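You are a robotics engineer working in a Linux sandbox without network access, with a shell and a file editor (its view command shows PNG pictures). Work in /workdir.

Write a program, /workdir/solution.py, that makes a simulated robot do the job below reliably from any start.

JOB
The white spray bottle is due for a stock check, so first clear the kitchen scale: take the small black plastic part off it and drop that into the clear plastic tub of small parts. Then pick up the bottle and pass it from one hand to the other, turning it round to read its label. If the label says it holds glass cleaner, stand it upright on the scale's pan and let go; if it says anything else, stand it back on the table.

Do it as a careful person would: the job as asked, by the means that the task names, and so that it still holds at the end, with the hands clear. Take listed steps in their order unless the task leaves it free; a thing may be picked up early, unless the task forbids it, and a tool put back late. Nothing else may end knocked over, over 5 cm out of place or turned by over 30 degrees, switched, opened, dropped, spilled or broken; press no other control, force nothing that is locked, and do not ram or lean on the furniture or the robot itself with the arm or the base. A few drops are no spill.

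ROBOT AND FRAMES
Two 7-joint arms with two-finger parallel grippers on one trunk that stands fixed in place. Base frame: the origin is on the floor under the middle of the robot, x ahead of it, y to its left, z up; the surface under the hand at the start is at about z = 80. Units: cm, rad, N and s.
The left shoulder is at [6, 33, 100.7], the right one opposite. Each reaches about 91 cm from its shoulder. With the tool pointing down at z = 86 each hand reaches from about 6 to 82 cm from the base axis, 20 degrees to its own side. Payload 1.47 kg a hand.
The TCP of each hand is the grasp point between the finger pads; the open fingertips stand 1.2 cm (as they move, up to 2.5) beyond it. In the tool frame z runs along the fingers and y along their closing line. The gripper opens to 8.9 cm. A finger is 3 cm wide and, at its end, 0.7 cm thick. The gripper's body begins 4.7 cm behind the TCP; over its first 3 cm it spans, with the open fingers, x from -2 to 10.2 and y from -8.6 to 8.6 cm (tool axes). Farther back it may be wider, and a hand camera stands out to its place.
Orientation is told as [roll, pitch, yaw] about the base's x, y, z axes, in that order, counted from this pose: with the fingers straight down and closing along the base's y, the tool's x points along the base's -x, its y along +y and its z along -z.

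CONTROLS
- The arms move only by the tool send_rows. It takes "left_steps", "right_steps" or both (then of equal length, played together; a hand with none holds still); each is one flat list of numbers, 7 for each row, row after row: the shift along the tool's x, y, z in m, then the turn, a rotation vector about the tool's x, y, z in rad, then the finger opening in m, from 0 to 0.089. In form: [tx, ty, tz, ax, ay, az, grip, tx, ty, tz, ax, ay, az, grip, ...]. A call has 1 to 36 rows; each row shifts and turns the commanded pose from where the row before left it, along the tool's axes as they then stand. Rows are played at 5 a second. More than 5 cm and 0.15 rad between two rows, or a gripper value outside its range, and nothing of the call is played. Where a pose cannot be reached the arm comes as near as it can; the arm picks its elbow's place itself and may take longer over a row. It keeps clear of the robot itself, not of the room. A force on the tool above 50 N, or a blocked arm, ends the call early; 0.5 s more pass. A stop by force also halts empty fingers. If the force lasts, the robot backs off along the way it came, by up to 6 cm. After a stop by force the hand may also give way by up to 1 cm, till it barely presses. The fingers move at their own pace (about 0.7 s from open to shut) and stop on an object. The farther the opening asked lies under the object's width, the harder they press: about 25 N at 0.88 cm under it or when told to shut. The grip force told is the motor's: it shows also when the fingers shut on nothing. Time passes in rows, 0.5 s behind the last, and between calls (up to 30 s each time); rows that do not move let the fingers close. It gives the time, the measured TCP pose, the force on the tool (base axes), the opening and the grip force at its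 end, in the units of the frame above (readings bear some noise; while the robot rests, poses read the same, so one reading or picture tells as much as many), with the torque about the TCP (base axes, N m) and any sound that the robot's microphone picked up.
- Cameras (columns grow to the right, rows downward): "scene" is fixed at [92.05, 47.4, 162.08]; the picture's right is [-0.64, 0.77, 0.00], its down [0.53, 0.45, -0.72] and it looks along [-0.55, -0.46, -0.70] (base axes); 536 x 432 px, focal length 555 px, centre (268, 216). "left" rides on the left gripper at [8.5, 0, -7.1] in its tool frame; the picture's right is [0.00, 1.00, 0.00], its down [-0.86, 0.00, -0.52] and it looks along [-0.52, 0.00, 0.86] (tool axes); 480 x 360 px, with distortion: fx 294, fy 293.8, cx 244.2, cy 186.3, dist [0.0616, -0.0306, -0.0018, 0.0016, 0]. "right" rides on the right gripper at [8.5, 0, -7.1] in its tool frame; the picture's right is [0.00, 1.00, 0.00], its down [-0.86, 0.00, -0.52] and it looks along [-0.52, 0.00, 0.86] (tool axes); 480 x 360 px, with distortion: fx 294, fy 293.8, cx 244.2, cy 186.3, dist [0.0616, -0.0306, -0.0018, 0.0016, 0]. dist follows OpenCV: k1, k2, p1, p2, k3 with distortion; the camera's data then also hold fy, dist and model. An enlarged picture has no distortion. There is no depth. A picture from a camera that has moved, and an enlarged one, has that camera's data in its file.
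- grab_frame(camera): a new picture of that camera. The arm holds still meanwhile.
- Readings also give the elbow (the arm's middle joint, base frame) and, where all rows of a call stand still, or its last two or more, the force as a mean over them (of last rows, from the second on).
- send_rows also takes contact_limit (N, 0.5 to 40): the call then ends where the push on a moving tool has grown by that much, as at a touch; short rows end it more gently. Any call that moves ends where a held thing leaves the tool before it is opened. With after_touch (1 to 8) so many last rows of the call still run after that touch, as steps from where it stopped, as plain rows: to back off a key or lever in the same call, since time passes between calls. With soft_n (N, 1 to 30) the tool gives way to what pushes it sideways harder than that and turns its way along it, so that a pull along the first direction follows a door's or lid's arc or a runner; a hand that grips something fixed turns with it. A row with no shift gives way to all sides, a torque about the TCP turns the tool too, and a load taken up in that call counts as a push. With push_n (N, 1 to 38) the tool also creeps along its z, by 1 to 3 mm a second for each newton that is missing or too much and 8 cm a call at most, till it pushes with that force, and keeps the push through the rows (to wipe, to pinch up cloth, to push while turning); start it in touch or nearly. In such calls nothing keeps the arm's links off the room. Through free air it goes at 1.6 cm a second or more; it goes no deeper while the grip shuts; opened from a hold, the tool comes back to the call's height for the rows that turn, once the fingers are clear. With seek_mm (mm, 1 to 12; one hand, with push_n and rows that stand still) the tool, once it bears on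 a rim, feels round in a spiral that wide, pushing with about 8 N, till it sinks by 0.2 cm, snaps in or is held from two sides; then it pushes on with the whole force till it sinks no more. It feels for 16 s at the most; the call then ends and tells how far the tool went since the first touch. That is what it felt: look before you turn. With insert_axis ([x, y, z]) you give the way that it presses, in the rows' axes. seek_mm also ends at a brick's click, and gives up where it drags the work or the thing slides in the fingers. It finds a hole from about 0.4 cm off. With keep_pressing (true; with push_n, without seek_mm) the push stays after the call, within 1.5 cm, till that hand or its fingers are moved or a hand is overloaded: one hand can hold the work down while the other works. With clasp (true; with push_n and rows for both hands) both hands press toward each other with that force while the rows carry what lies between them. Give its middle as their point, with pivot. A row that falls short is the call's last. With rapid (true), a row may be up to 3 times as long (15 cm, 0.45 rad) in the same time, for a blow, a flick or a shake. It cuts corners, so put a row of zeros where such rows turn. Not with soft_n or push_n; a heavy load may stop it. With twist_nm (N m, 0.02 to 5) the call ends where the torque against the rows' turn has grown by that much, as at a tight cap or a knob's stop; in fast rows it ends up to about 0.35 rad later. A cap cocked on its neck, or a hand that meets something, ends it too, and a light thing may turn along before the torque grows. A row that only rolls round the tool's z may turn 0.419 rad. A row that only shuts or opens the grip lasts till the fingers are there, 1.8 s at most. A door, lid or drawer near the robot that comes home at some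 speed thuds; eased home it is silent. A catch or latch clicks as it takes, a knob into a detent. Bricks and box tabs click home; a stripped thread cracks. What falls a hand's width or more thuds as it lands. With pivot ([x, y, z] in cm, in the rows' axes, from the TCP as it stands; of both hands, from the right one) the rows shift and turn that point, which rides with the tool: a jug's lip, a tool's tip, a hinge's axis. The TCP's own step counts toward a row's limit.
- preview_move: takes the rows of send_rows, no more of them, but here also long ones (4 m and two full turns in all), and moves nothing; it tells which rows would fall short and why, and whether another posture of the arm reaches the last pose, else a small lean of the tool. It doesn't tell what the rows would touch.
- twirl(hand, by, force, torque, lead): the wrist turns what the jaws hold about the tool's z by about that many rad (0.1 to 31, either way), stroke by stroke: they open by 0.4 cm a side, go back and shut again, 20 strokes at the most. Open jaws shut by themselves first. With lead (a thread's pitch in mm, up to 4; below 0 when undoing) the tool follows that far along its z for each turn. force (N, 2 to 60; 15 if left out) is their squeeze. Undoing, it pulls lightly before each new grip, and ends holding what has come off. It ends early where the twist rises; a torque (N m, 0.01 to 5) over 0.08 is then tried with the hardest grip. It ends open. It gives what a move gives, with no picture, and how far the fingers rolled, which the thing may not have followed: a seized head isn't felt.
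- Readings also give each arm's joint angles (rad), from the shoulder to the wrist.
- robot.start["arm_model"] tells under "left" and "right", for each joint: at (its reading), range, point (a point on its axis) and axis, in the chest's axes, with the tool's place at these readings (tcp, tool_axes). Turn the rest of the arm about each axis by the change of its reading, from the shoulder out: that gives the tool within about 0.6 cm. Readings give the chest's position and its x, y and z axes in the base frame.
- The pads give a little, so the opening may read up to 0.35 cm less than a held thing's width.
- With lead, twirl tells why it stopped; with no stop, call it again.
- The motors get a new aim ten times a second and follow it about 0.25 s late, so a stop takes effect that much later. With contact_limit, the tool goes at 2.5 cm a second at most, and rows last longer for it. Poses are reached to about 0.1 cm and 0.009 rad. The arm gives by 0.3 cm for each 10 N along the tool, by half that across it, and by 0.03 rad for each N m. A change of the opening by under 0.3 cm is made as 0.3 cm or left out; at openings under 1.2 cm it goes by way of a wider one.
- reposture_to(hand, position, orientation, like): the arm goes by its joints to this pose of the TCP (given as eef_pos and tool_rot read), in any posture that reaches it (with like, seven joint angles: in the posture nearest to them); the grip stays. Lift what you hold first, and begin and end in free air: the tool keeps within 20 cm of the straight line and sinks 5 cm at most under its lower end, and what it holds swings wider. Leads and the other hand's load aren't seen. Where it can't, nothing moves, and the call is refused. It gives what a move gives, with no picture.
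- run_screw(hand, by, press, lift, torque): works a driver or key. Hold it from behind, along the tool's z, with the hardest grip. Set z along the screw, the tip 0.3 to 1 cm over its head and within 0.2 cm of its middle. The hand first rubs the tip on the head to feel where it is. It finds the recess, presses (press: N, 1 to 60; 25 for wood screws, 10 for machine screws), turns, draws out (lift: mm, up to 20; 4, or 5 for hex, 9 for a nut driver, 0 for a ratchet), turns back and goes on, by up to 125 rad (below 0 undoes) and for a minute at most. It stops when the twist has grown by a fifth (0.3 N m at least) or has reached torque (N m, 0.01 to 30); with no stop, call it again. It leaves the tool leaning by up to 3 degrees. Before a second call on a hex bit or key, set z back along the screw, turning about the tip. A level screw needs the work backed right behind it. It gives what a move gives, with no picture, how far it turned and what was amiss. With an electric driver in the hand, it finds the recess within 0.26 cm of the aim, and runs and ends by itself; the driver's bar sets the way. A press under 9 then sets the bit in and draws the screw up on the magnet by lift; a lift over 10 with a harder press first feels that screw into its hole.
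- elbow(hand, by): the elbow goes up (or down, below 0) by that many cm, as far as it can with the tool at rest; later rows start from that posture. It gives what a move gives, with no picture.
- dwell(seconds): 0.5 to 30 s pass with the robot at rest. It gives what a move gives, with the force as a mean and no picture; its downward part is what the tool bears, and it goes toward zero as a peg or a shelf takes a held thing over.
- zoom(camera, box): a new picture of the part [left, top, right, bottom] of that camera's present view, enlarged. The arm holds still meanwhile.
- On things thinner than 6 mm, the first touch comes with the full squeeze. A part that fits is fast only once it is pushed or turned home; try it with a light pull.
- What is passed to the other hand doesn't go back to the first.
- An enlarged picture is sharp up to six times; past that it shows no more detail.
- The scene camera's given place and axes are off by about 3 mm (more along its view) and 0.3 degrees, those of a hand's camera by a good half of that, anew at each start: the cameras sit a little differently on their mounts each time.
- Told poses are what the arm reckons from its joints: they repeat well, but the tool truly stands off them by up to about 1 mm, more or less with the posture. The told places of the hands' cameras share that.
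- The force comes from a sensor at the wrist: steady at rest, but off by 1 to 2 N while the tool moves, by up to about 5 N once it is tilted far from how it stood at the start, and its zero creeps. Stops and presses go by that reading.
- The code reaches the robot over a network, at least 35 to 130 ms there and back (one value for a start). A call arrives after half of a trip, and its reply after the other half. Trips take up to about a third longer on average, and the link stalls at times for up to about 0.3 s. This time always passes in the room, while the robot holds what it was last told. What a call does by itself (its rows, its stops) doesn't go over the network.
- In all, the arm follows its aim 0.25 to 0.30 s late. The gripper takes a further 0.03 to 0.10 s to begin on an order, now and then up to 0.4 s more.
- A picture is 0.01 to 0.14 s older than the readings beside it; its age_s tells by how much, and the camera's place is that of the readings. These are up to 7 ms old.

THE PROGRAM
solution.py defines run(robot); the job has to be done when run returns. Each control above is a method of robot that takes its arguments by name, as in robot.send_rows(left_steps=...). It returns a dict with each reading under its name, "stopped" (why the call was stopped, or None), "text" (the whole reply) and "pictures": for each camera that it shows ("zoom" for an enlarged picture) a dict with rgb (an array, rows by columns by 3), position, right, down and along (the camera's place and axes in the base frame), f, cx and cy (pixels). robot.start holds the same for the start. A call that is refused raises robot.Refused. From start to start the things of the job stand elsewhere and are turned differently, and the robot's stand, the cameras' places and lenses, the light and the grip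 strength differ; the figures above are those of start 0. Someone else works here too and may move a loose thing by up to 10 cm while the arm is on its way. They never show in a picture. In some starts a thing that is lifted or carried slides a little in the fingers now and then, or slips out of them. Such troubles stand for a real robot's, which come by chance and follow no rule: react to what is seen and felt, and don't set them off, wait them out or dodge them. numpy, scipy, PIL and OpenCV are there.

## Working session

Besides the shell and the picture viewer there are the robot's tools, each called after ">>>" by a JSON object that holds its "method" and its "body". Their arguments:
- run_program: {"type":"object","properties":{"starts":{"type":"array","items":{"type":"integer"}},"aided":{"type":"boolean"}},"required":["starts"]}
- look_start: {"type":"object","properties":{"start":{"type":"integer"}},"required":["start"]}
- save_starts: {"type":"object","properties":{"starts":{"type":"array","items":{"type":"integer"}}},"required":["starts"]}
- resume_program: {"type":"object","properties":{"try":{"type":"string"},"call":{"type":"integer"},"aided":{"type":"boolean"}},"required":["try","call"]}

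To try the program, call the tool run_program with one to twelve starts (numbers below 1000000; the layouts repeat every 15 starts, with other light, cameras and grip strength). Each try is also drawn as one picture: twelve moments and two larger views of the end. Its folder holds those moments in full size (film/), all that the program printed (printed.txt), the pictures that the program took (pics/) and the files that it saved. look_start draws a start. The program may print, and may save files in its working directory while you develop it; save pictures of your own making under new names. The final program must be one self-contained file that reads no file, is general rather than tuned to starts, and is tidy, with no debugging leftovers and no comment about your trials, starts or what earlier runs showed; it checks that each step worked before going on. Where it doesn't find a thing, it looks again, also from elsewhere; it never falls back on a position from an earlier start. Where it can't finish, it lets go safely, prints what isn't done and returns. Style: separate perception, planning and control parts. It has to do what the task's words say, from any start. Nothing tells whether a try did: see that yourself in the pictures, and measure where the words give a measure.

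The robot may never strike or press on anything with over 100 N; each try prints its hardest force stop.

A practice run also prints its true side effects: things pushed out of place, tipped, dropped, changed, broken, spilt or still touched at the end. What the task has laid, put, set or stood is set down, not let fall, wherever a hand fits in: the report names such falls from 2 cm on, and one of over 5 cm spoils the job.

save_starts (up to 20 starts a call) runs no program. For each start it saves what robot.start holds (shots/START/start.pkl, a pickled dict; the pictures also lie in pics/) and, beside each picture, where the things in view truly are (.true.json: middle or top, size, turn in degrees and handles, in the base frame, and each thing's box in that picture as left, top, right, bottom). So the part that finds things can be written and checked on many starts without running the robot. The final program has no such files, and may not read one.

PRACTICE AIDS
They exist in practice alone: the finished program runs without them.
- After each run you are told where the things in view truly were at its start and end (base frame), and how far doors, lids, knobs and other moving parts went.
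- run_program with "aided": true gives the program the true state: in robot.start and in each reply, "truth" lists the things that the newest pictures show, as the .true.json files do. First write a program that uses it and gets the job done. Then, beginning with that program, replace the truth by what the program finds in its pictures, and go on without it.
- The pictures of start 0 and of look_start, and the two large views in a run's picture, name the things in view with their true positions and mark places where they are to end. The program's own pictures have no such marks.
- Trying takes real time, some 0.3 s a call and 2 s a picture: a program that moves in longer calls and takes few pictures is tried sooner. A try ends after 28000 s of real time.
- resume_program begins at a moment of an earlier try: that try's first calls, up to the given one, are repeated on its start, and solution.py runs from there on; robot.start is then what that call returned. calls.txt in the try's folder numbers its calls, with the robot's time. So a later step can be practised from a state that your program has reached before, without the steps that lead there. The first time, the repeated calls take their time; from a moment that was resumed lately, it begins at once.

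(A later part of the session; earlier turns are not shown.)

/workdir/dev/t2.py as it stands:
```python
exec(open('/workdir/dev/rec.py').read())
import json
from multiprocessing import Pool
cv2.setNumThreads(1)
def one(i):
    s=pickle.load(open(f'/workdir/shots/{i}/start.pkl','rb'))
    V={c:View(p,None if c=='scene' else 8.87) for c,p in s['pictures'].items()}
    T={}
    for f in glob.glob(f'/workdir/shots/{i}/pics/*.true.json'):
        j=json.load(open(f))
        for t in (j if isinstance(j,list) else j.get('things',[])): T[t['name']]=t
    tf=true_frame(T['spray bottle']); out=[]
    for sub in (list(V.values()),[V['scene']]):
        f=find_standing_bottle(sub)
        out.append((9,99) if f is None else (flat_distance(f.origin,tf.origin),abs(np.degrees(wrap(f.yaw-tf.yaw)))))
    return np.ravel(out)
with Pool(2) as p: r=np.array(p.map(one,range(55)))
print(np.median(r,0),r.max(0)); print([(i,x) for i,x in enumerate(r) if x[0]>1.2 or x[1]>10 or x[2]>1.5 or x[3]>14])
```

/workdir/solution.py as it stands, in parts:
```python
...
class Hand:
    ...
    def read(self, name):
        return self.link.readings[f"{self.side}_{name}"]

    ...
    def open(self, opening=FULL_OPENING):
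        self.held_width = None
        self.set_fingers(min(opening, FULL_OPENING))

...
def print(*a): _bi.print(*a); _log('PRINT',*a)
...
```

>>> {"method": "run_program", "body": {"starts": [93,203,204,205,206,207], "aided": true}}

```text
start 93: the program ran to its end; ended at 138 s after 72 calls; force stops 0; side effects: none; picture: runs/029_start93/film.png
truly, at the start (base frame, cm): swivel housing middle [39.7, -13.6, 82.9], turned -111.0 degrees; plastic tub middle [69.2, 7.3, 82.4], turned -137.0 degrees; spray bottle middle [43.8, 9.1, 93.5], turned 67.0 degrees; kitchen scale pan top [44.8, -10.0, 81.8], turned -90.0 degrees; spray bottle trigger middle [42.4, 5.7, 102.5], turned to -0.0 degrees (shut 0.0, open 20.0); kitchen scale tare button middle [34.4, -15.5, 81.9], slid to -0.0 (shut 0.0, open 0.2); kitchen scale middle [43.0, -10.0, 80.9], turned -90.0 degrees; rechargeable battery middle [55.8, 27.6, 82.8], turned -15.0 degrees; rechargeable battery middle [56.0, 29.8, 82.8], turned -38.0 degrees; repair form pad middle [57.9, 17.6, 80.3], turned -97.0 degrees; rechargeable battery middle [56.1, 31.9, 82.8], turned -61.0 degrees; rechargeable battery middle [56.3, 34.1, 82.8], turned -84.0 degrees; slotted terminal screw middle [57.7, -27.4, 82.8], turned to 0.0 degrees (shut 0.0, open 340.0); battery rack middle [56.2, 33.0, 80.8], turned -94.0 degrees; cross-head terminal screw middle [57.3, -30.6, 82.8], turned to 0.0 degrees (shut 0.0, open 340.0); rechargeable battery middle [56.4, 36.2, 82.8], turned -107.0 degrees
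truly, at the end (base frame, cm): swivel housing middle [70.7, 8.0, 81.5], turned -108.0 degrees; plastic tub middle [69.2, 7.3, 82.4], turned -137.0 degrees; spray bottle middle [44.9, -9.4, 95.3], turned -92.0 degrees; kitchen scale pan top [44.8, -10.0, 81.8], turned -90.0 degrees; terminal block middle [57.5, -29.0, 81.3], turned -97.0 degrees; kitchen scale tare button middle [34.4, -15.5, 81.9], slid to -0.0 (shut 0.0, open 0.2); cleaning brush middle [56.5, -43.0, 81.7], turned -78.0 degrees; kitchen scale middle [43.0, -10.0, 80.9], turned -90.0 degrees; radio board middle [58.5, -16.5, 80.9], turned -114.0 degrees; spray bottle trigger middle [45.1, -5.8, 104.3], turned to -0.0 degrees (shut 0.0, open 20.0); lid middle [66.0, -40.0, 84.7], turned -120.0 degrees; stripped cable end middle [68.1, -25.7, 82.0], turned -70.0 degrees; flux jar middle [66.0, -40.0, 82.5], turned -120.0 degrees; cable lug block middle [69.0, -28.0, 81.2], turned -70.0 degrees; lamp driver board middle [57.5, -6.0, 80.9], turned -71.0 degrees; sooted glass fuse middle [64.6, -10.8, 80.3], turned -55.0 degrees
truly, parts that move: spray bottle trigger turns from 0 (shut) to 20 (open) degrees: -0 at the start, -0 to -0 on the way, -0 at the end; kitchen scale tare button slides from 0 (shut) to 2 (open) mm: -0 at the start, -0 to -0 on the way, -0 at the end; slotted terminal screw turns from 0 (shut) to 340 (open) degrees: 0 at the start, 0 to 0 on the way, 0 at the end; cross-head terminal screw turns from 0 (shut) to 340 (open) degrees: 0 at the start, 0 to 0 on the way, 0 at the end; bit case lid turns from 0 (shut) to 150 (open) degrees: -0 at the start, -0 to -0 on the way, -0 at the end
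The black part is in the tub.
The bottle is passed over. Its label says GLASS CLEANER.
The bottle stands on the scale.

start 203: the program ran to its end; ended at 141 s after 72 calls; force stops 0; side effects: none; picture: runs/029_start203/film.png
truly, at the start (base frame, cm): swivel housing middle [52.5, -16.0, 82.9], turned -179.0 degrees; plastic tub middle [79.2, 2.3, 82.4], turned -137.0 degrees; spray bottle middle [51.0, 29.2, 93.5], turned -128.0 degrees; kitchen scale pan top [54.8, -15.0, 81.8], turned -90.0 degrees; spray bottle trigger middle [53.2, 32.1, 102.5], turned to -0.0 degrees (shut 0.0, open 20.0); kitchen scale tare button middle [44.4, -20.5, 81.9], slid to -0.0 (shut 0.0, open 0.2); kitchen scale middle [53.0, -15.0, 80.9], turned -90.0 degrees; rechargeable battery middle [65.8, 22.6, 82.8], turned -15.0 degrees; rechargeable battery middle [66.0, 24.8, 82.8], turned -38.0 degrees; lamp driver board middle [67.5, -11.0, 80.9], turned -71.0 degrees; rechargeable battery middle [66.1, 26.9, 82.8], turned -61.0 degrees; radio board middle [68.5, -21.5, 80.9], turned -114.0 degrees; rechargeable battery middle [66.3, 29.1, 82.8], turned -84.0 degrees; rechargeable battery middle [66.4, 31.2, 82.8], turned -107.0 degrees; slotted terminal screw middle [67.7, -32.4, 82.8], turned to 0.0 degrees (shut 0.0, open 340.0); battery rack middle [66.2, 28.0, 80.8], turned -94.0 degrees
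truly, at the end (base frame, cm): swivel housing middle [80.8, 3.1, 81.5], turned -162.0 degrees; plastic tub middle [79.2, 2.3, 82.4], turned -137.0 degrees; spray bottle middle [54.9, -14.1, 95.3], turned -91.0 degrees; kitchen scale pan top [54.8, -15.0, 81.8], turned -90.0 degrees; terminal block middle [67.5, -34.0, 81.3], turned -97.0 degrees; kitchen scale tare button middle [44.4, -20.5, 81.9], slid to -0.0 (shut 0.0, open 0.2); kitchen scale middle [53.0, -15.0, 80.9], turned -90.0 degrees; radio board middle [68.5, -21.5, 80.9], turned -114.0 degrees; cleaning brush middle [66.5, -48.0, 81.7], turned -78.0 degrees; spray bottle trigger middle [55.0, -10.4, 104.3], turned to -0.0 degrees (shut 0.0, open 20.0); lid middle [76.0, -45.0, 84.7], turned -120.0 degrees; stripped cable end middle [78.1, -30.7, 82.0], turned -70.0 degrees; flux jar middle [76.0, -45.0, 82.5], turned -120.0 degrees; cable lug block middle [79.0, -33.0, 81.2], turned -70.0 degrees; lamp driver board middle [67.5, -11.0, 80.9], turned -71.0 degrees; sooted glass fuse middle [74.6, -15.8, 80.3], turned -55.0 degrees
truly, parts that move: spray bottle trigger turns from 0 (shut) to 20 (open) degrees: -0 at the start, -0 to -0 on the way, -0 at the end; kitchen scale tare button slides from 0 (shut) to 2 (open) mm: -0 at the start, -0 to -0 on the way, -0 at the end; slotted terminal screw turns from 0 (shut) to 340 (open) degrees: 0 at the start, 0 to 0 on the way, 0 at the end; cross-head terminal screw turns from 0 (shut) to 340 (open) degrees: 0 at the start, 0 to 0 on the way, 0 at the end; bit case lid turns from 0 (shut) to 150 (open) degrees: -0 at the start, -0 to -0 on the way, -0 at the end; bit case latch turns from 0 (shut) to 75 (open) degrees: 0 at the start, 0 to 0 on the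 way, 0 at the end; pouch zip slides from 0 (shut) to 110 (open) mm: 0 at the start, 0 to 0 on the way, 0 at the end
The black part is in the tub.
The bottle is passed over. Its label says GLASS CLEANER.
The bottle stands on the scale.

start 204: the program ran to its end; ended at 137 s after 72 calls; force stops 0; side effects: none; picture: runs/029_start204/film.png
truly, at the start (base frame, cm): swivel housing middle [54.7, -24.4, 82.9], turned -87.0 degrees; plastic tub middle [74.2, -2.7, 82.4], turned -137.0 degrees; spray bottle middle [37.0, 12.1, 93.5], turned -48.0 degrees; kitchen scale pan top [49.8, -20.0, 81.8], turned -90.0 degrees; spray bottle trigger middle [34.6, 14.8, 102.5], turned to -0.0 degrees (shut 0.0, open 20.0); kitchen scale tare button middle [39.4, -25.5, 81.9], slid to -0.0 (shut 0.0, open 0.2); kitchen scale middle [48.0, -20.0, 80.9], turned -90.0 degrees; rechargeable battery middle [60.8, 17.6, 82.8], turned -15.0 degrees; rechargeable battery middle [61.0, 19.8, 82.8], turned -38.0 degrees; rechargeable battery middle [61.1, 21.9, 82.8], turned -61.0 degrees; rechargeable battery middle [61.3, 24.1, 82.8], turned -84.0 degrees; rechargeable battery middle [61.4, 26.2, 82.8], turned -107.0 degrees; battery rack middle [61.2, 23.0, 80.8], turned -94.0 degrees; repair form pad middle [62.9, 7.6, 80.3], turned -97.0 degrees; rechargeable battery middle [61.6, 28.3, 82.8], turned -130.0 degrees
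truly, at the end (base frame, cm): swivel housing middle [76.0, -1.9, 81.5], turned -81.0 degrees; plastic tub middle [74.2, -2.7, 82.4], turned -137.0 degrees; spray bottle middle [49.6, -20.4, 95.3], turned -92.0 degrees; kitchen scale pan top [49.8, -20.0, 81.8], turned -90.0 degrees; terminal block middle [62.5, -39.0, 81.3], turned -97.0 degrees; kitchen scale tare button middle [39.4, -25.5, 81.9], slid to -0.0 (shut 0.0, open 0.2); cleaning brush middle [61.5, -53.0, 81.7], turned -78.0 degrees; kitchen scale middle [48.0, -20.0, 80.9], turned -90.0 degrees; radio board middle [63.5, -26.5, 80.9], turned -114.0 degrees; spray bottle trigger middle [49.8, -16.8, 104.3], turned to -0.0 degrees (shut 0.0, open 20.0); lid middle [71.0, -50.0, 84.7], turned -120.0 degrees; stripped cable end middle [73.1, -35.7, 82.0], turned -70.0 degrees; flux jar middle [71.0, -50.0, 82.5], turned -120.0 degrees; cable lug block middle [74.0, -38.0, 81.2], turned -70.0 degrees; lamp driver board middle [62.5, -16.0, 80.9], turned -71.0 degrees; sooted glass fuse middle [69.6, -20.8, 80.3], turned -55.0 degrees
truly, parts that move: spray bottle trigger turns from 0 (shut) to 20 (open) degrees: -0 at the start, -0 to -0 on the way, -0 at the end; kitchen scale tare button slides from 0 (shut) to 2 (open) mm: -0 at the start, -0 to -0 on the way, -0 at the end; slotted terminal screw turns from 0 (shut) to 340 (open) degrees: 0 at the start, 0 to 0 on the way, 0 at the end; cross-head terminal screw turns from 0 (shut) to 340 (open) degrees: 0 at the start, 0 to 0 on the way, 0 at the end; bit case lid turns from 0 (shut) to 150 (open) degrees: -0 at the start, -0 to -0 on the way, -0 at the end
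The black part is in the tub.
The bottle is passed over. Its label says GLASS CLEANER.
The bottle stands on the scale.

start 205: the program ran to its end; ended at 155 s after 74 calls; force stops 0; side effects: none; picture: runs/029_start205/film.png
truly, at the start (base frame, cm): swivel housing middle [44.2, -19.4, 82.9], turned -62.0 degrees; plastic tub middle [74.2, -2.7, 82.4], turned -137.0 degrees; spray bottle middle [47.0, 11.1, 93.5], turned 92.0 degrees; kitchen scale pan top [49.8, -20.0, 81.8], turned -90.0 degrees; spray bottle trigger middle [47.1, 7.5, 102.5], turned to -0.0 degrees (shut 0.0, open 20.0); kitchen scale tare button middle [39.4, -25.5, 81.9], slid to -0.0 (shut 0.0, open 0.2); kitchen scale middle [48.0, -20.0, 80.9], turned -90.0 degrees; rechargeable battery middle [60.8, 17.6, 82.8], turned -15.0 degrees; rechargeable battery middle [61.0, 19.8, 82.8], turned -38.0 degrees; rechargeable battery middle [61.1, 21.9, 82.8], turned -61.0 degrees; rechargeable battery middle [61.3, 24.1, 82.8], turned -84.0 degrees; rechargeable battery middle [61.4, 26.2, 82.8], turned -107.0 degrees; battery rack middle [61.2, 23.0, 80.8], turned -94.0 degrees; rechargeable battery middle [61.6, 28.3, 82.8], turned -130.0 degrees; lamp driver board middle [62.5, -16.0, 80.9], turned -71.0 degrees; repair form pad middle [62.9, 7.6, 80.3], turned -97.0 degrees
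truly, at the end (base frame, cm): swivel housing middle [75.9, -1.8, 81.5], turned -69.0 degrees; plastic tub middle [74.2, -2.7, 82.4], turned -137.0 degrees; spray bottle middle [49.2, -20.2, 95.3], turned -90.0 degrees; kitchen scale pan top [49.8, -20.0, 81.8], turned -90.0 degrees; terminal block middle [62.5, -39.0, 81.3], turned -97.0 degrees; kitchen scale tare button middle [39.4, -25.5, 81.9], slid to -0.0 (shut 0.0, open 0.2); spray bottle trigger middle [49.2, -16.5, 104.3], turned to -0.0 degrees (shut 0.0, open 20.0); kitchen scale middle [48.0, -20.0, 80.9], turned -90.0 degrees; radio board middle [63.5, -26.5, 80.9], turned -114.0 degrees; cleaning brush middle [61.5, -53.0, 81.7], turned -78.0 degrees; lid middle [71.0, -50.0, 84.7], turned -120.0 degrees; stripped cable end middle [73.1, -35.7, 82.0], turned -70.0 degrees; flux jar middle [71.0, -50.0, 82.5], turned -120.0 degrees; cable lug block middle [74.0, -38.0, 81.2], turned -70.0 degrees; lamp driver board middle [62.5, -16.0, 80.9], turned -71.0 degrees; sooted glass fuse middle [69.6, -20.8, 80.3], turned -55.0 degrees
truly, parts that move: spray bottle trigger turns from 0 (shut) to 20 (open) degrees: -0 at the start, -0 to -0 on the way, -0 at the end; kitchen scale tare button slides from 0 (shut) to 2 (open) mm: -0 at the start, -0 to -0 on the way, -0 at the end; slotted terminal screw turns from 0 (shut) to 340 (open) degrees: 0 at the start, 0 to 0 on the way, 0 at the end; cross-head terminal screw turns from 0 (shut) to 340 (open) degrees: 0 at the start, 0 to 0 on the way, 0 at the end; bit case lid turns from 0 (shut) to 150 (open) degrees: -0 at the start, -0 to -0 on the way, -0 at the end
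The black part is in the tub.
The bottle is passed over. Its label says GLASS CLEANER.
The bottle stands on the scale.

start 206: the program ran to its end; ended at 168 s after 85 calls; force stops 0; side effects: none; picture: runs/029_start206/film.png
truly, at the start (base frame, cm): swivel housing middle [51.7, -25.2, 82.9], turned -56.0 degrees; plastic tub middle [74.2, -2.7, 82.4], turned -137.0 degrees; spray bottle middle [50.4, 8.6, 93.5], turned -28.0 degrees; kitchen scale pan top [49.8, -20.0, 81.8], turned -90.0 degrees; spray bottle trigger middle [47.1, 10.3, 102.5], turned to -0.0 degrees (shut 0.0, open 20.0); kitchen scale tare button middle [39.4, -25.5, 81.9], slid to -0.0 (shut 0.0, open 0.2); kitchen scale middle [48.0, -20.0, 80.9], turned -90.0 degrees; rechargeable battery middle [60.8, 17.6, 82.8], turned -15.0 degrees; rechargeable battery middle [61.0, 19.8, 82.8], turned -38.0 degrees; rechargeable battery middle [61.1, 21.9, 82.8], turned -61.0 degrees; rechargeable battery middle [61.3, 24.1, 82.8], turned -84.0 degrees; repair form pad middle [62.9, 7.6, 80.3], turned -97.0 degrees
truly, at the end (base frame, cm): swivel housing middle [76.0, -2.0, 81.5], turned -60.0 degrees; plastic tub middle [74.2, -2.7, 82.4], turned -137.0 degrees; spray bottle middle [49.7, -19.3, 95.3], turned -89.0 degrees; terminal block middle [62.5, -39.0, 81.3], turned -97.0 degrees; kitchen scale tare button middle [39.4, -25.5, 81.9], slid to -0.0 (shut 0.0, open 0.2); kitchen scale middle [48.0, -20.0, 80.9], turned -90.0 degrees; radio board middle [63.5, -26.5, 80.9], turned -114.0 degrees; spray bottle trigger middle [49.6, -15.6, 104.3], turned to -0.0 degrees (shut 0.0, open 20.0); cleaning brush middle [61.5, -53.0, 81.7], turned -78.0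 degrees; lid middle [71.0, -50.0, 84.7], turned -120.0 degrees; flux jar middle [71.0, -50.0, 82.5], turned -120.0 degrees; cable lug block middle [74.0, -38.0, 81.2], turned -70.0 degrees; lamp driver board middle [62.5, -16.0, 80.9], turned -71.0 degrees; sooted glass fuse middle [69.6, -20.8, 80.3], turned -55.0 degrees; test lead middle [81.3, -56.5, 80.5]; test lead middle [82.7, -57.3, 80.5]
truly, parts that move: spray bottle trigger turns from 0 (shut) to 20 (open) degrees: -0 at the start, -0 to -0 on the way, -0 at the end; kitchen scale tare button slides from 0 (shut) to 2 (open) mm: -0 at the start, -0 to -0 on the way, -0 at the end; slotted terminal screw turns from 0 (shut) to 340 (open) degrees: 0 at the start, 0 to 0 on the way, 0 at the end; cross-head terminal screw turns from 0 (shut) to 340 (open) degrees: 0 at the start, 0 to 0 on the way, 0 at the end; pouch zip slides from 0 (shut) to 110 (open) mm: 0 at the start, 0 to 0 on the way, 0 at the end; tool pouch lid turns from 0 (shut) to 160 (open) degrees: -0 at the start, -0 to -0 on the way, -0 at the end; bit case lid turns from 0 (shut) to 150 (open) degrees: -0 at the start, -0 to -0 on the way, -0 at the end; bit case latch turns from 0 (shut) to 75 (open) degrees: 0 at the start, 0 to 0 on the way, 0 at the end
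The black part is in the tub.
Setback: the left hand bears no load.
The bottle is passed over. Its label says GLASS CLEANER.
The bottle stands on the scale.

start 207: the program ran to its end; ended at 137 s after 71 calls; force stops 0; side effects: none; picture: runs/029_start207/film.png
truly, at the start (base frame, cm): swivel housing middle [54.3, -19.6, 82.9], turned 91.0 degrees; plastic tub middle [74.2, -2.7, 82.4], turned -137.0 degrees; spray bottle middle [38.9, 1.6, 93.5], turned -152.0 degrees; kitchen scale pan top [49.8, -20.0, 81.8], turned -90.0 degrees; spray bottle trigger middle [42.2, 3.3, 102.5], turned to -0.0 degrees (shut 0.0, open 20.0); kitchen scale tare button middle [39.4, -25.5, 81.9], slid to -0.0 (shut 0.0, open 0.2); rechargeable battery middle [60.8, 17.6, 82.8], turned -15.0 degrees; kitchen scale middle [48.0, -20.0, 80.9], turned -90.0 degrees; rechargeable battery middle [61.0, 19.8, 82.8], turned -38.0 degrees; repair form pad middle [62.9, 7.6, 80.3], turned -97.0 degrees; rechargeable battery middle [61.1, 21.9, 82.8], turned -61.0 degrees; rechargeable battery middle [61.3, 24.1, 82.8], turned -84.0 degrees; rechargeable battery middle [61.4, 26.2, 82.8], turned -107.0 degrees; battery rack middle [61.2, 23.0, 80.8], turned -94.0 degrees; rechargeable battery middle [61.6, 28.3, 82.8], turned -130.0 degrees; lamp driver board middle [62.5, -16.0, 80.9], turned -71.0 degrees
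truly, at the end (base frame, cm): swivel housing middle [75.7, -1.6, 81.5], turned 97.0 degrees; plastic tub middle [74.2, -2.7, 82.4], turned -137.0 degrees; spray bottle middle [49.6, -20.1, 95.3], turned -90.0 degrees; terminal block middle [62.5, -39.0, 81.3], turned -97.0 degrees; kitchen scale tare button middle [39.4, -25.5, 81.9], slid to -0.0 (shut 0.0, open 0.2); cleaning brush middle [61.5, -53.0, 81.7], turned -78.0 degrees; kitchen scale middle [48.0, -20.0, 80.9], turned -90.0 degrees; radio board middle [63.5, -26.5, 80.9], turned -114.0 degrees; spray bottle trigger middle [49.6, -16.4, 104.3], turned to -0.0 degrees (shut 0.0, open 20.0); lid middle [71.0, -50.0, 84.7], turned -120.0 degrees; flux jar middle [71.0, -50.0, 82.5], turned -120.0 degrees; cable lug block middle [74.0, -38.0, 81.2], turned -70.0 degrees; lamp driver board middle [62.5, -16.0, 80.9], turned -71.0 degrees; sooted glass fuse middle [69.6, -20.8, 80.3], turned -55.0 degrees; test lead middle [81.3, -56.5, 80.5]; test lead middle [82.7, -57.3, 80.5]
truly, parts that move: spray bottle trigger turns from 0 (shut) to 20 (open) degrees: -0 at the start, -0 to -0 on the way, -0 at the end; kitchen scale tare button slides from 0 (shut) to 2 (open) mm: -0 at the start, -0 to -0 on the way, -0 at the end; slotted terminal screw turns from 0 (shut) to 340 (open) degrees: 0 at the start, 0 to 0 on the way, 0 at the end; cross-head terminal screw turns from 0 (shut) to 340 (open) degrees: 0 at the start, 0 to 0 on the way, 0 at the end; pouch zip slides from 0 (shut) to 110 (open) mm: 0 at the start, 0 to 0 on the way, 0 at the end; bit case lid turns from 0 (shut) to 150 (open) degrees: -0 at the start, -0 to -0 on the way, -0 at the end; bit case latch turns from 0 (shut) to 75 (open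) degrees: 0 at the start, 0 to 0 on the way, 0 at the end; tool pouch lid turns from 0 (shut) to 160 (open) degrees: -0 at the start, -0 to -0 on the way, -0 at the end
The black part is in the tub.
The bottle is passed over. Its label says GLASS CLEANER.
The bottle stands on the scale.
```

```bash
cd /workdir && sed "s#^import json#import json; exec(open('src/c_bottle.py').read().replace('3.0 * brownness','2.0 * brownness'))#" dev/t2.py > /tmp/t2b.py && python /tmp/t2b.py; grep -n -B14 -A32 'bears no load' runs/029_start206/log.txt | cut -c1-190
```

```text
[0.19 0.92 0.5  0.79] [ 0.67  5.7   9.   99.  ]
[(9, array([ 0.12,  0.71,  9.  , 99.  ])), (27, array([0.08, 0.33, 1.73, 1.17]))]
40-25 grab_frame left view 12 swivel [76.0, -2.0, 81.5] -60.0 0 spray  [50.4, 8.6, 93.5] -28.0 0
41-   find_bottle [50.74  8.36 80.  ] yaw 152.3 tilt 0.0 (9.6s)
42-26 send r t 52.1 [45.04, -23.02, 98.67] q [ 1.5 -0.8 -1.7  2.4  0.8  1.2 -2.2] F [0.5, 0.2, 0.1] w 3.24 
43-27 send r t 53.6 [45.02, -22.99, 98.67] q [ 1.5 -0.8 -1.7  2.4  0.8  1.2 -2.2] F [0.5, 0.3, 0.0] w 8.88 
44-28 send l t 54.8 [31.99, 24.03, 124.0] q [ 0.7 -0.5 -0.2  1.7 -0.1  2.  -2.6] F [-0.1, -0.1, 0.1] w 8.88 
45-29 send l t 59.9 [50.77, 8.35, 114.98] q [0.5 0.2 0.  1.3 0.  1.7 0. ] F [-0.1, -0.1, 0.0] w 8.88 
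46-30 grab_frame left view 13 swivel [76.0, -2.0, 81.5] -60.0 0 spray  [50.4, 8.6, 93.5] -28.0 0
47-   fit_bottle [50.68  8.48 80.  ] yaw 152.3 tilt 0.0 s=14.9 True (0.1s)
48-31 send l t 61.6 [50.65, 8.45, 109.84] q [0.5 0.1 0.  1.5 0.  1.5 0. ] F [-0.2, 0.1, 0.1] w 8.88 
49-32 send l t 64.3 [50.71, 8.55, 104.95] q [ 0.5  0.1  0.   1.7 -0.   1.4  0. ] F [0.1, -0.1, 0.2] w 8.88 
50-33 grab_frame left view 14 swivel [76.0, -2.0, 81.5] -60.0 0 spray  [50.4, 8.6, 93.5] -28.0 0
51-   fit_bottle [50.56  8.48 80.  ] yaw 153.2 tilt 0.0 s=7.0 True (0.1s)
52-34 send l t 66.2 [50.72, 8.5, 105.14] q [ 0.5  0.1  0.   1.7 -0.   1.4  0. ] F [-0.1, -1.0, 2.8] w 2.4 
53-35 send l t 68.4 [50.73, 8.53, 108.04] q [0.5 0.1 0.  1.6 0.  1.4 0. ] F [-0.6, 0.7, 3.3] w 2.4 
54:PRINT Setback: the left hand bears no load.
55-36 send r t 69.5 [45.06, -22.99, 98.65] q [ 1.5 -0.8 -1.7  2.4  0.8  1.2 -2.2] F [0.2, 0.2, -0.1] w 8.88 
56-37 send r t 71.5 [45.07, -33.11, 98.67] q [ 1.4 -0.9 -1.9  2.2  0.6  1.4 -2.2] F [0.1, 0.3, -0.1] w 8.88 
57-38 send l t 73.5 [50.73, 8.52, 107.94] q [0.5 0.1 0.  1.6 0.  1.4 0. ] F [-0.1, -0.2, 0.0] w 4.88 
58-39 send l t 75.4 [50.71, 8.5, 117.92] q [ 0.5  0.2  0.   1.2 -0.   1.8  0. ] F [-0.2, -0.3, -0.2] w 4.88 
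59-40 grab_frame scene view 15 swivel [76.0, -2.0, 81.5] -60.0 0 spray  [50.3, 8.8, 93.5] -28.0 0
60-41 grab_frame left view 16 swivel [76.0, -2.0, 81.5] -60.0 0 spray  [50.3, 8.8, 93.5] -28.0 0
61-   find_bottle [50.61  8.59 80.  ] yaw 151.6 tilt 0.0 (8.9s)
62-42 send r t 85.6 [45.07, -23.06, 98.5] q [ 1.5 -0.9 -1.7  2.4  0.8  1.2 -2.2] F [0.1, -0.1, 0.2] w 8.88 
63-43 send r t 86.6 [45.1, -23.09, 98.49] q [ 1.5 -0.8 -1.7  2.4  0.8  1.2 -2.2] F [0.1, 0.1, 0.1] w 8.88 
64-44 send l t 88.1 [50.7, 8.53, 117.88] q [ 0.5  0.2  0.   1.2 -0.   1.8  0. ] F [-0.2, -0.1, 0.0] w 8.88 
65-45 send l t 89.2 [50.58, 8.52, 114.91] q [ 0.5  0.2  0.   1.3 -0.   1.7  0. ] F [-0.1, 0.0, 0.2] w 8.88 
66-46 grab_frame left view 17 swivel [76.0, -2.0, 81.5] -60.0 0 spray  [50.3, 8.8, 93.5] -28.0 0
67-   fit_bottle [50.55  8.65 80.  ] yaw 152.0 tilt 0.0 s=14.8 True (0.1s)
68-47 send l t 90.9 [50.64, 8.7, 109.93] q [0.5 0.1 0.  1.5 0.  1.5 0. ] F [0.0, -0.3, 0.0] w 8.88 
69-48 send l t 93.6 [50.55, 8.67, 104.84] q [ 0.5  0.1  0.   1.7 -0.   1.3  0. ] F [-0.1, -0.4, -0.1] w 8.88 
70-49 grab_frame left view 18 swivel [76.0, -2.0, 81.5] -60.0 0 spray  [50.3, 8.8, 93.5] -28.0 0
71-   fit_bottle [50.43  8.77 80.  ] yaw 151.6 tilt 0.0 s=6.8 True (0.1s)
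72-50 send l t 95.7 [50.62, 8.61, 105.19] q [ 0.5  0.1  0.   1.7 -0.   1.4  0. ] F [0.4, -1.2, 4.4] w 2.4 
73-51 send l t 97.2 [50.53, 8.69, 107.84] q [ 0.5  0.1  0.   1.6 -0.   1.4  0. ] F [0.0, -0.3, -7.8] w 2.4 
74-52 send l t 98.3 [50.61, 8.52, 108.19] q [ 0.5  0.1  0.   1.6 -0.   1.4  0. ] F [0.0, -0.1, -7.9] w 2.4 
75-53 send l t 101.8 [45.35, 3.86, 108.17] q [ 0.6  0.   0.1  1.7 -0.   1.4  0.7] F [-0.4, 0.0, -8.1] w 2.4 
76-54 send r t 103.3 [45.06, -15.1, 98.5] q [ 1.6 -0.9 -1.7  2.4  0.9  1.  -2.3] F [0.0, 0.1, 0.1] w 8.88 
77-55 grab_frame right view 19 swivel [76.0, -2.0, 81.5] -60.0 0 spray  [45.4, 3.8, 96.0] 1.0 2
78-   fit_held_bottle [46.27  3.76 82.66] yaw -179.8 tilt 1.7 s=18.9 True (0.5s)
79-56 zoom right view 20 swivel [76.0, -2.0, 81.5] -60.0 0 spray  [45.4, 3.8, 96.1] 1.0 2
80-   read_label ['GLASS CLEANER', 'NEW'] (6.4s)
81-57 send l t 118.4 [45.41, 3.85, 108.54] q [ 0.5  0.   0.2  1.7 -0.   1.4 -2.1] F [0.0, -0.3, -7.8] w 2.4 
82-58 send l t 120.0 [45.38, 3.88, 108.59] q [ 0.5  0.   0.2  1.7 -0.   1.4 -2.5] F [-0.1, -0.3, -8.1] w 2.4 
83-59 grab_frame right view 21 swivel [76.0, -2.0, 81.5] -60.0 0 spray  [45.8, 3.9, 96.5] -179.0 0
84-   fit_held_bottle [45.68  3.96 83.17] yaw 0.2 tilt 0.5 s=18.2 True (0.6s)
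85-60 zoom right view 22 swivel [76.0, -2.0, 81.5] -60.0 0 spray  [45.8, 3.9, 96.4] -179.0 0
86-   read_label [] (0.6s)
```

View /workdir/runs/029_start206/film.png

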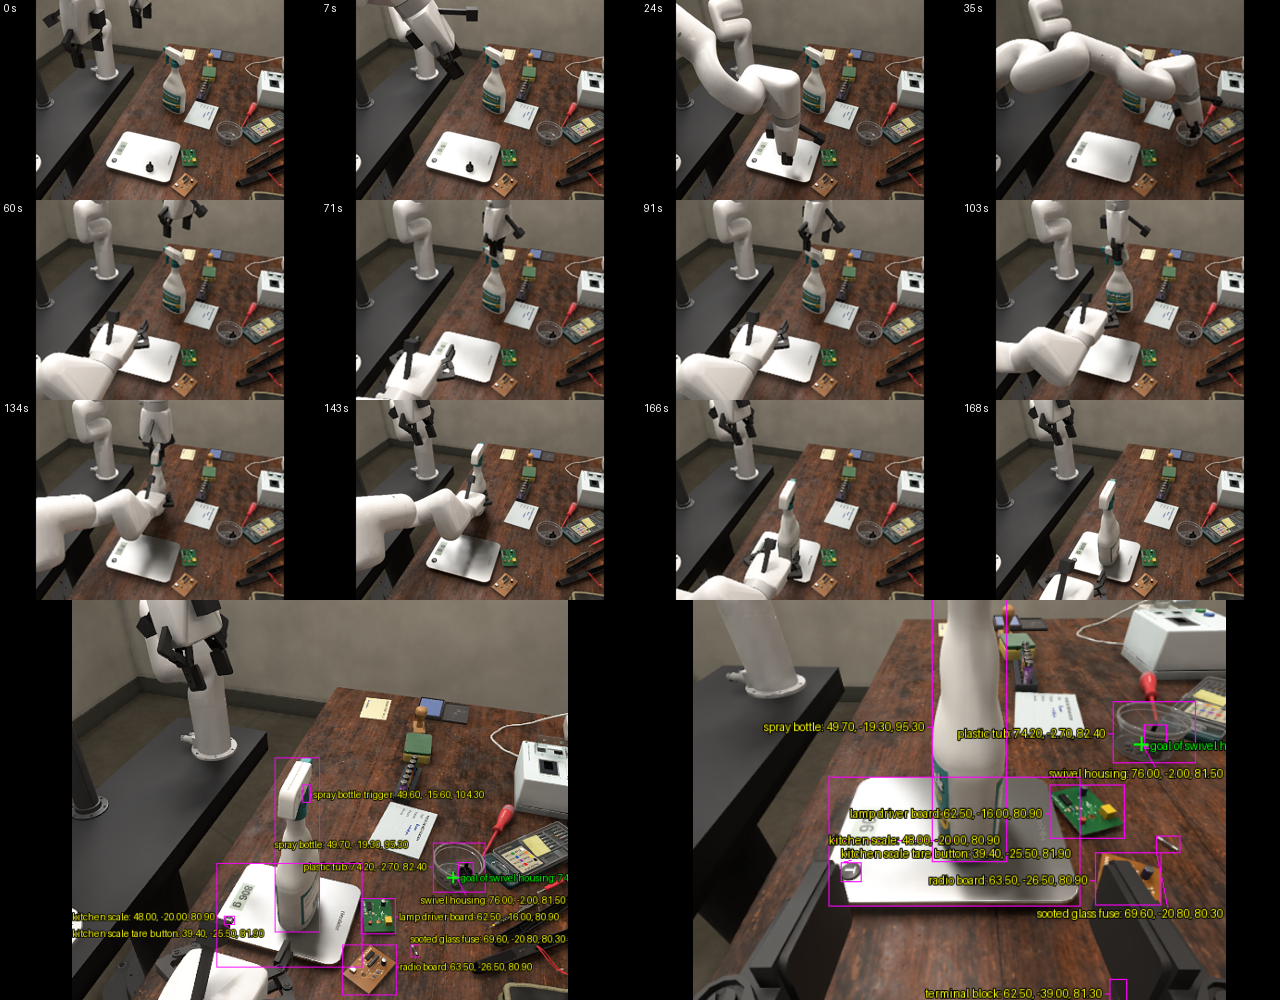

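```bash
cd /workdir && ./build.sh && (python -m pyflakes solution.py || true; python -m pycodestyle --max-line-length=120 solution.py | head || true) 2>&1 | head -20; awk 'length>120{print FILENAME": "FNR": "length}' solution.py; python - <<'EOF'
import ast,re,collections
src=open('/workdir/solution.py').read(); tree=ast.parse(src)
names=collections.Counter(re.findall(r'[A-Za-z_]\w*',src))
defs=set()
for n in ast.walk(tree):
    if isinstance(n,(ast.FunctionDef,ast.ClassDef)): defs.add(n.name)
    if isinstance(n,ast.Name) and isinstance(n.ctx,ast.Store): defs.add(n.id)
    if isinstance(n,ast.Attribute) and isinstance(n.ctx,ast.Store): defs.add(n.attr)
    if isinstance(n,ast.alias): defs.add(n.asname or n.name)
print('unused',[d for d in defs if names[d]<2])
for f in ast.walk(tree):
    if isinstance(f,ast.FunctionDef):
        loads={n.id for n in ast.walk(f) if isinstance(n,ast.Name) and isinstance(n.ctx,ast.Load)}
        stores={n.id for n in ast.walk(f) if isinstance(n,ast.Name) and isinstance(n.ctx,ast.Store)}|{a.arg for a in f.args.args}
        u=stores-loads-{'_','self'}
        if u: print(f.name,u)
EOF
grep -n -i -E 'truth|aided|open\(.*[\"'"'"']|trial|start [0-9]|debug|pickle' solution.py; grep -n -B3 -A1 '^# =====' solution.py | grep -c . ; grep -n -B2 '^# ======' solution.py | sed -n 1,200p | grep -v '====' | grep -v '^--' | awk -F'-' '{print}' | head -50
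```

```text
2024 solution.py
python3.13: No module named pyflakes
python3.13: No module named pycodestyle
unused []
2002:                hand.open(max(hand.opening, hand.read("grip_width") + 2.5))
79
49-
50-
52-# Geometry
155-    return best, top
156-
158-# Perception: pictures
283-
284-
286-# Perception: the scale
387-
388-
390-# Perception: the black part
479-
480-
482-# Perception: the tub
559-    return cv2.filter2D(gain, -1, disc(grid.density)).max() > 0.12
560-
562-# Perception: the bottle
795-
796-
798-# Perception: the label
970-    return misspellings(lines, WANTED_PRODUCT) > 3 and any(len(line) > 6 for line in lines)
971-
973-# Planning
1285-            yield from ((azimuth, lean, swing) for lean in leans)
1286-
1288-# Control
1506-                raise Setback(f"the {self.side} hand cannot rise")
1507-
1509-# The job
```

```bash
cd /workdir && cat > build.sh <<'EOF'
#!/bin/bash
cd /workdir
python - <<'PY'
import glob
open('solution.py','w').write('\n\n\n'.join(open(f).read().strip('\n') for f in sorted(glob.glob('src/[a-g]_*.py')))+'\n')
PY
if [ "$1" = harness ]; then cat dev/harness.py >> solution.py; if [ -n "$2" ]; then cat dev/$2.py >> solution.py; fi; fi
python -m py_compile solution.py && wc -l solution.py
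EOF
./build.sh; tail -15 solution.py; cp solution.py /tmp/final_v1.py
```

```text
2029 solution.py
            self.right.feel_toward(self.right.pose.at_height(TABLE_Z + 2.0))
            self.right.open(self.right.held_width + 0.8)
            self.right.rise(CARRY_Z + 5.0)


def run(robot):
    job = StockCheck(robot)
    try:
        job.run()
    except (Failure, Setback) as trouble:
        print(f"Stopping: {trouble}. Not done: {'; '.join(job.still_to_do)}.")
        try:
            job.let_go_safely()
        except (Failure, Setback) as more:
            print(f"Could not let go as intended: {more}.")
```

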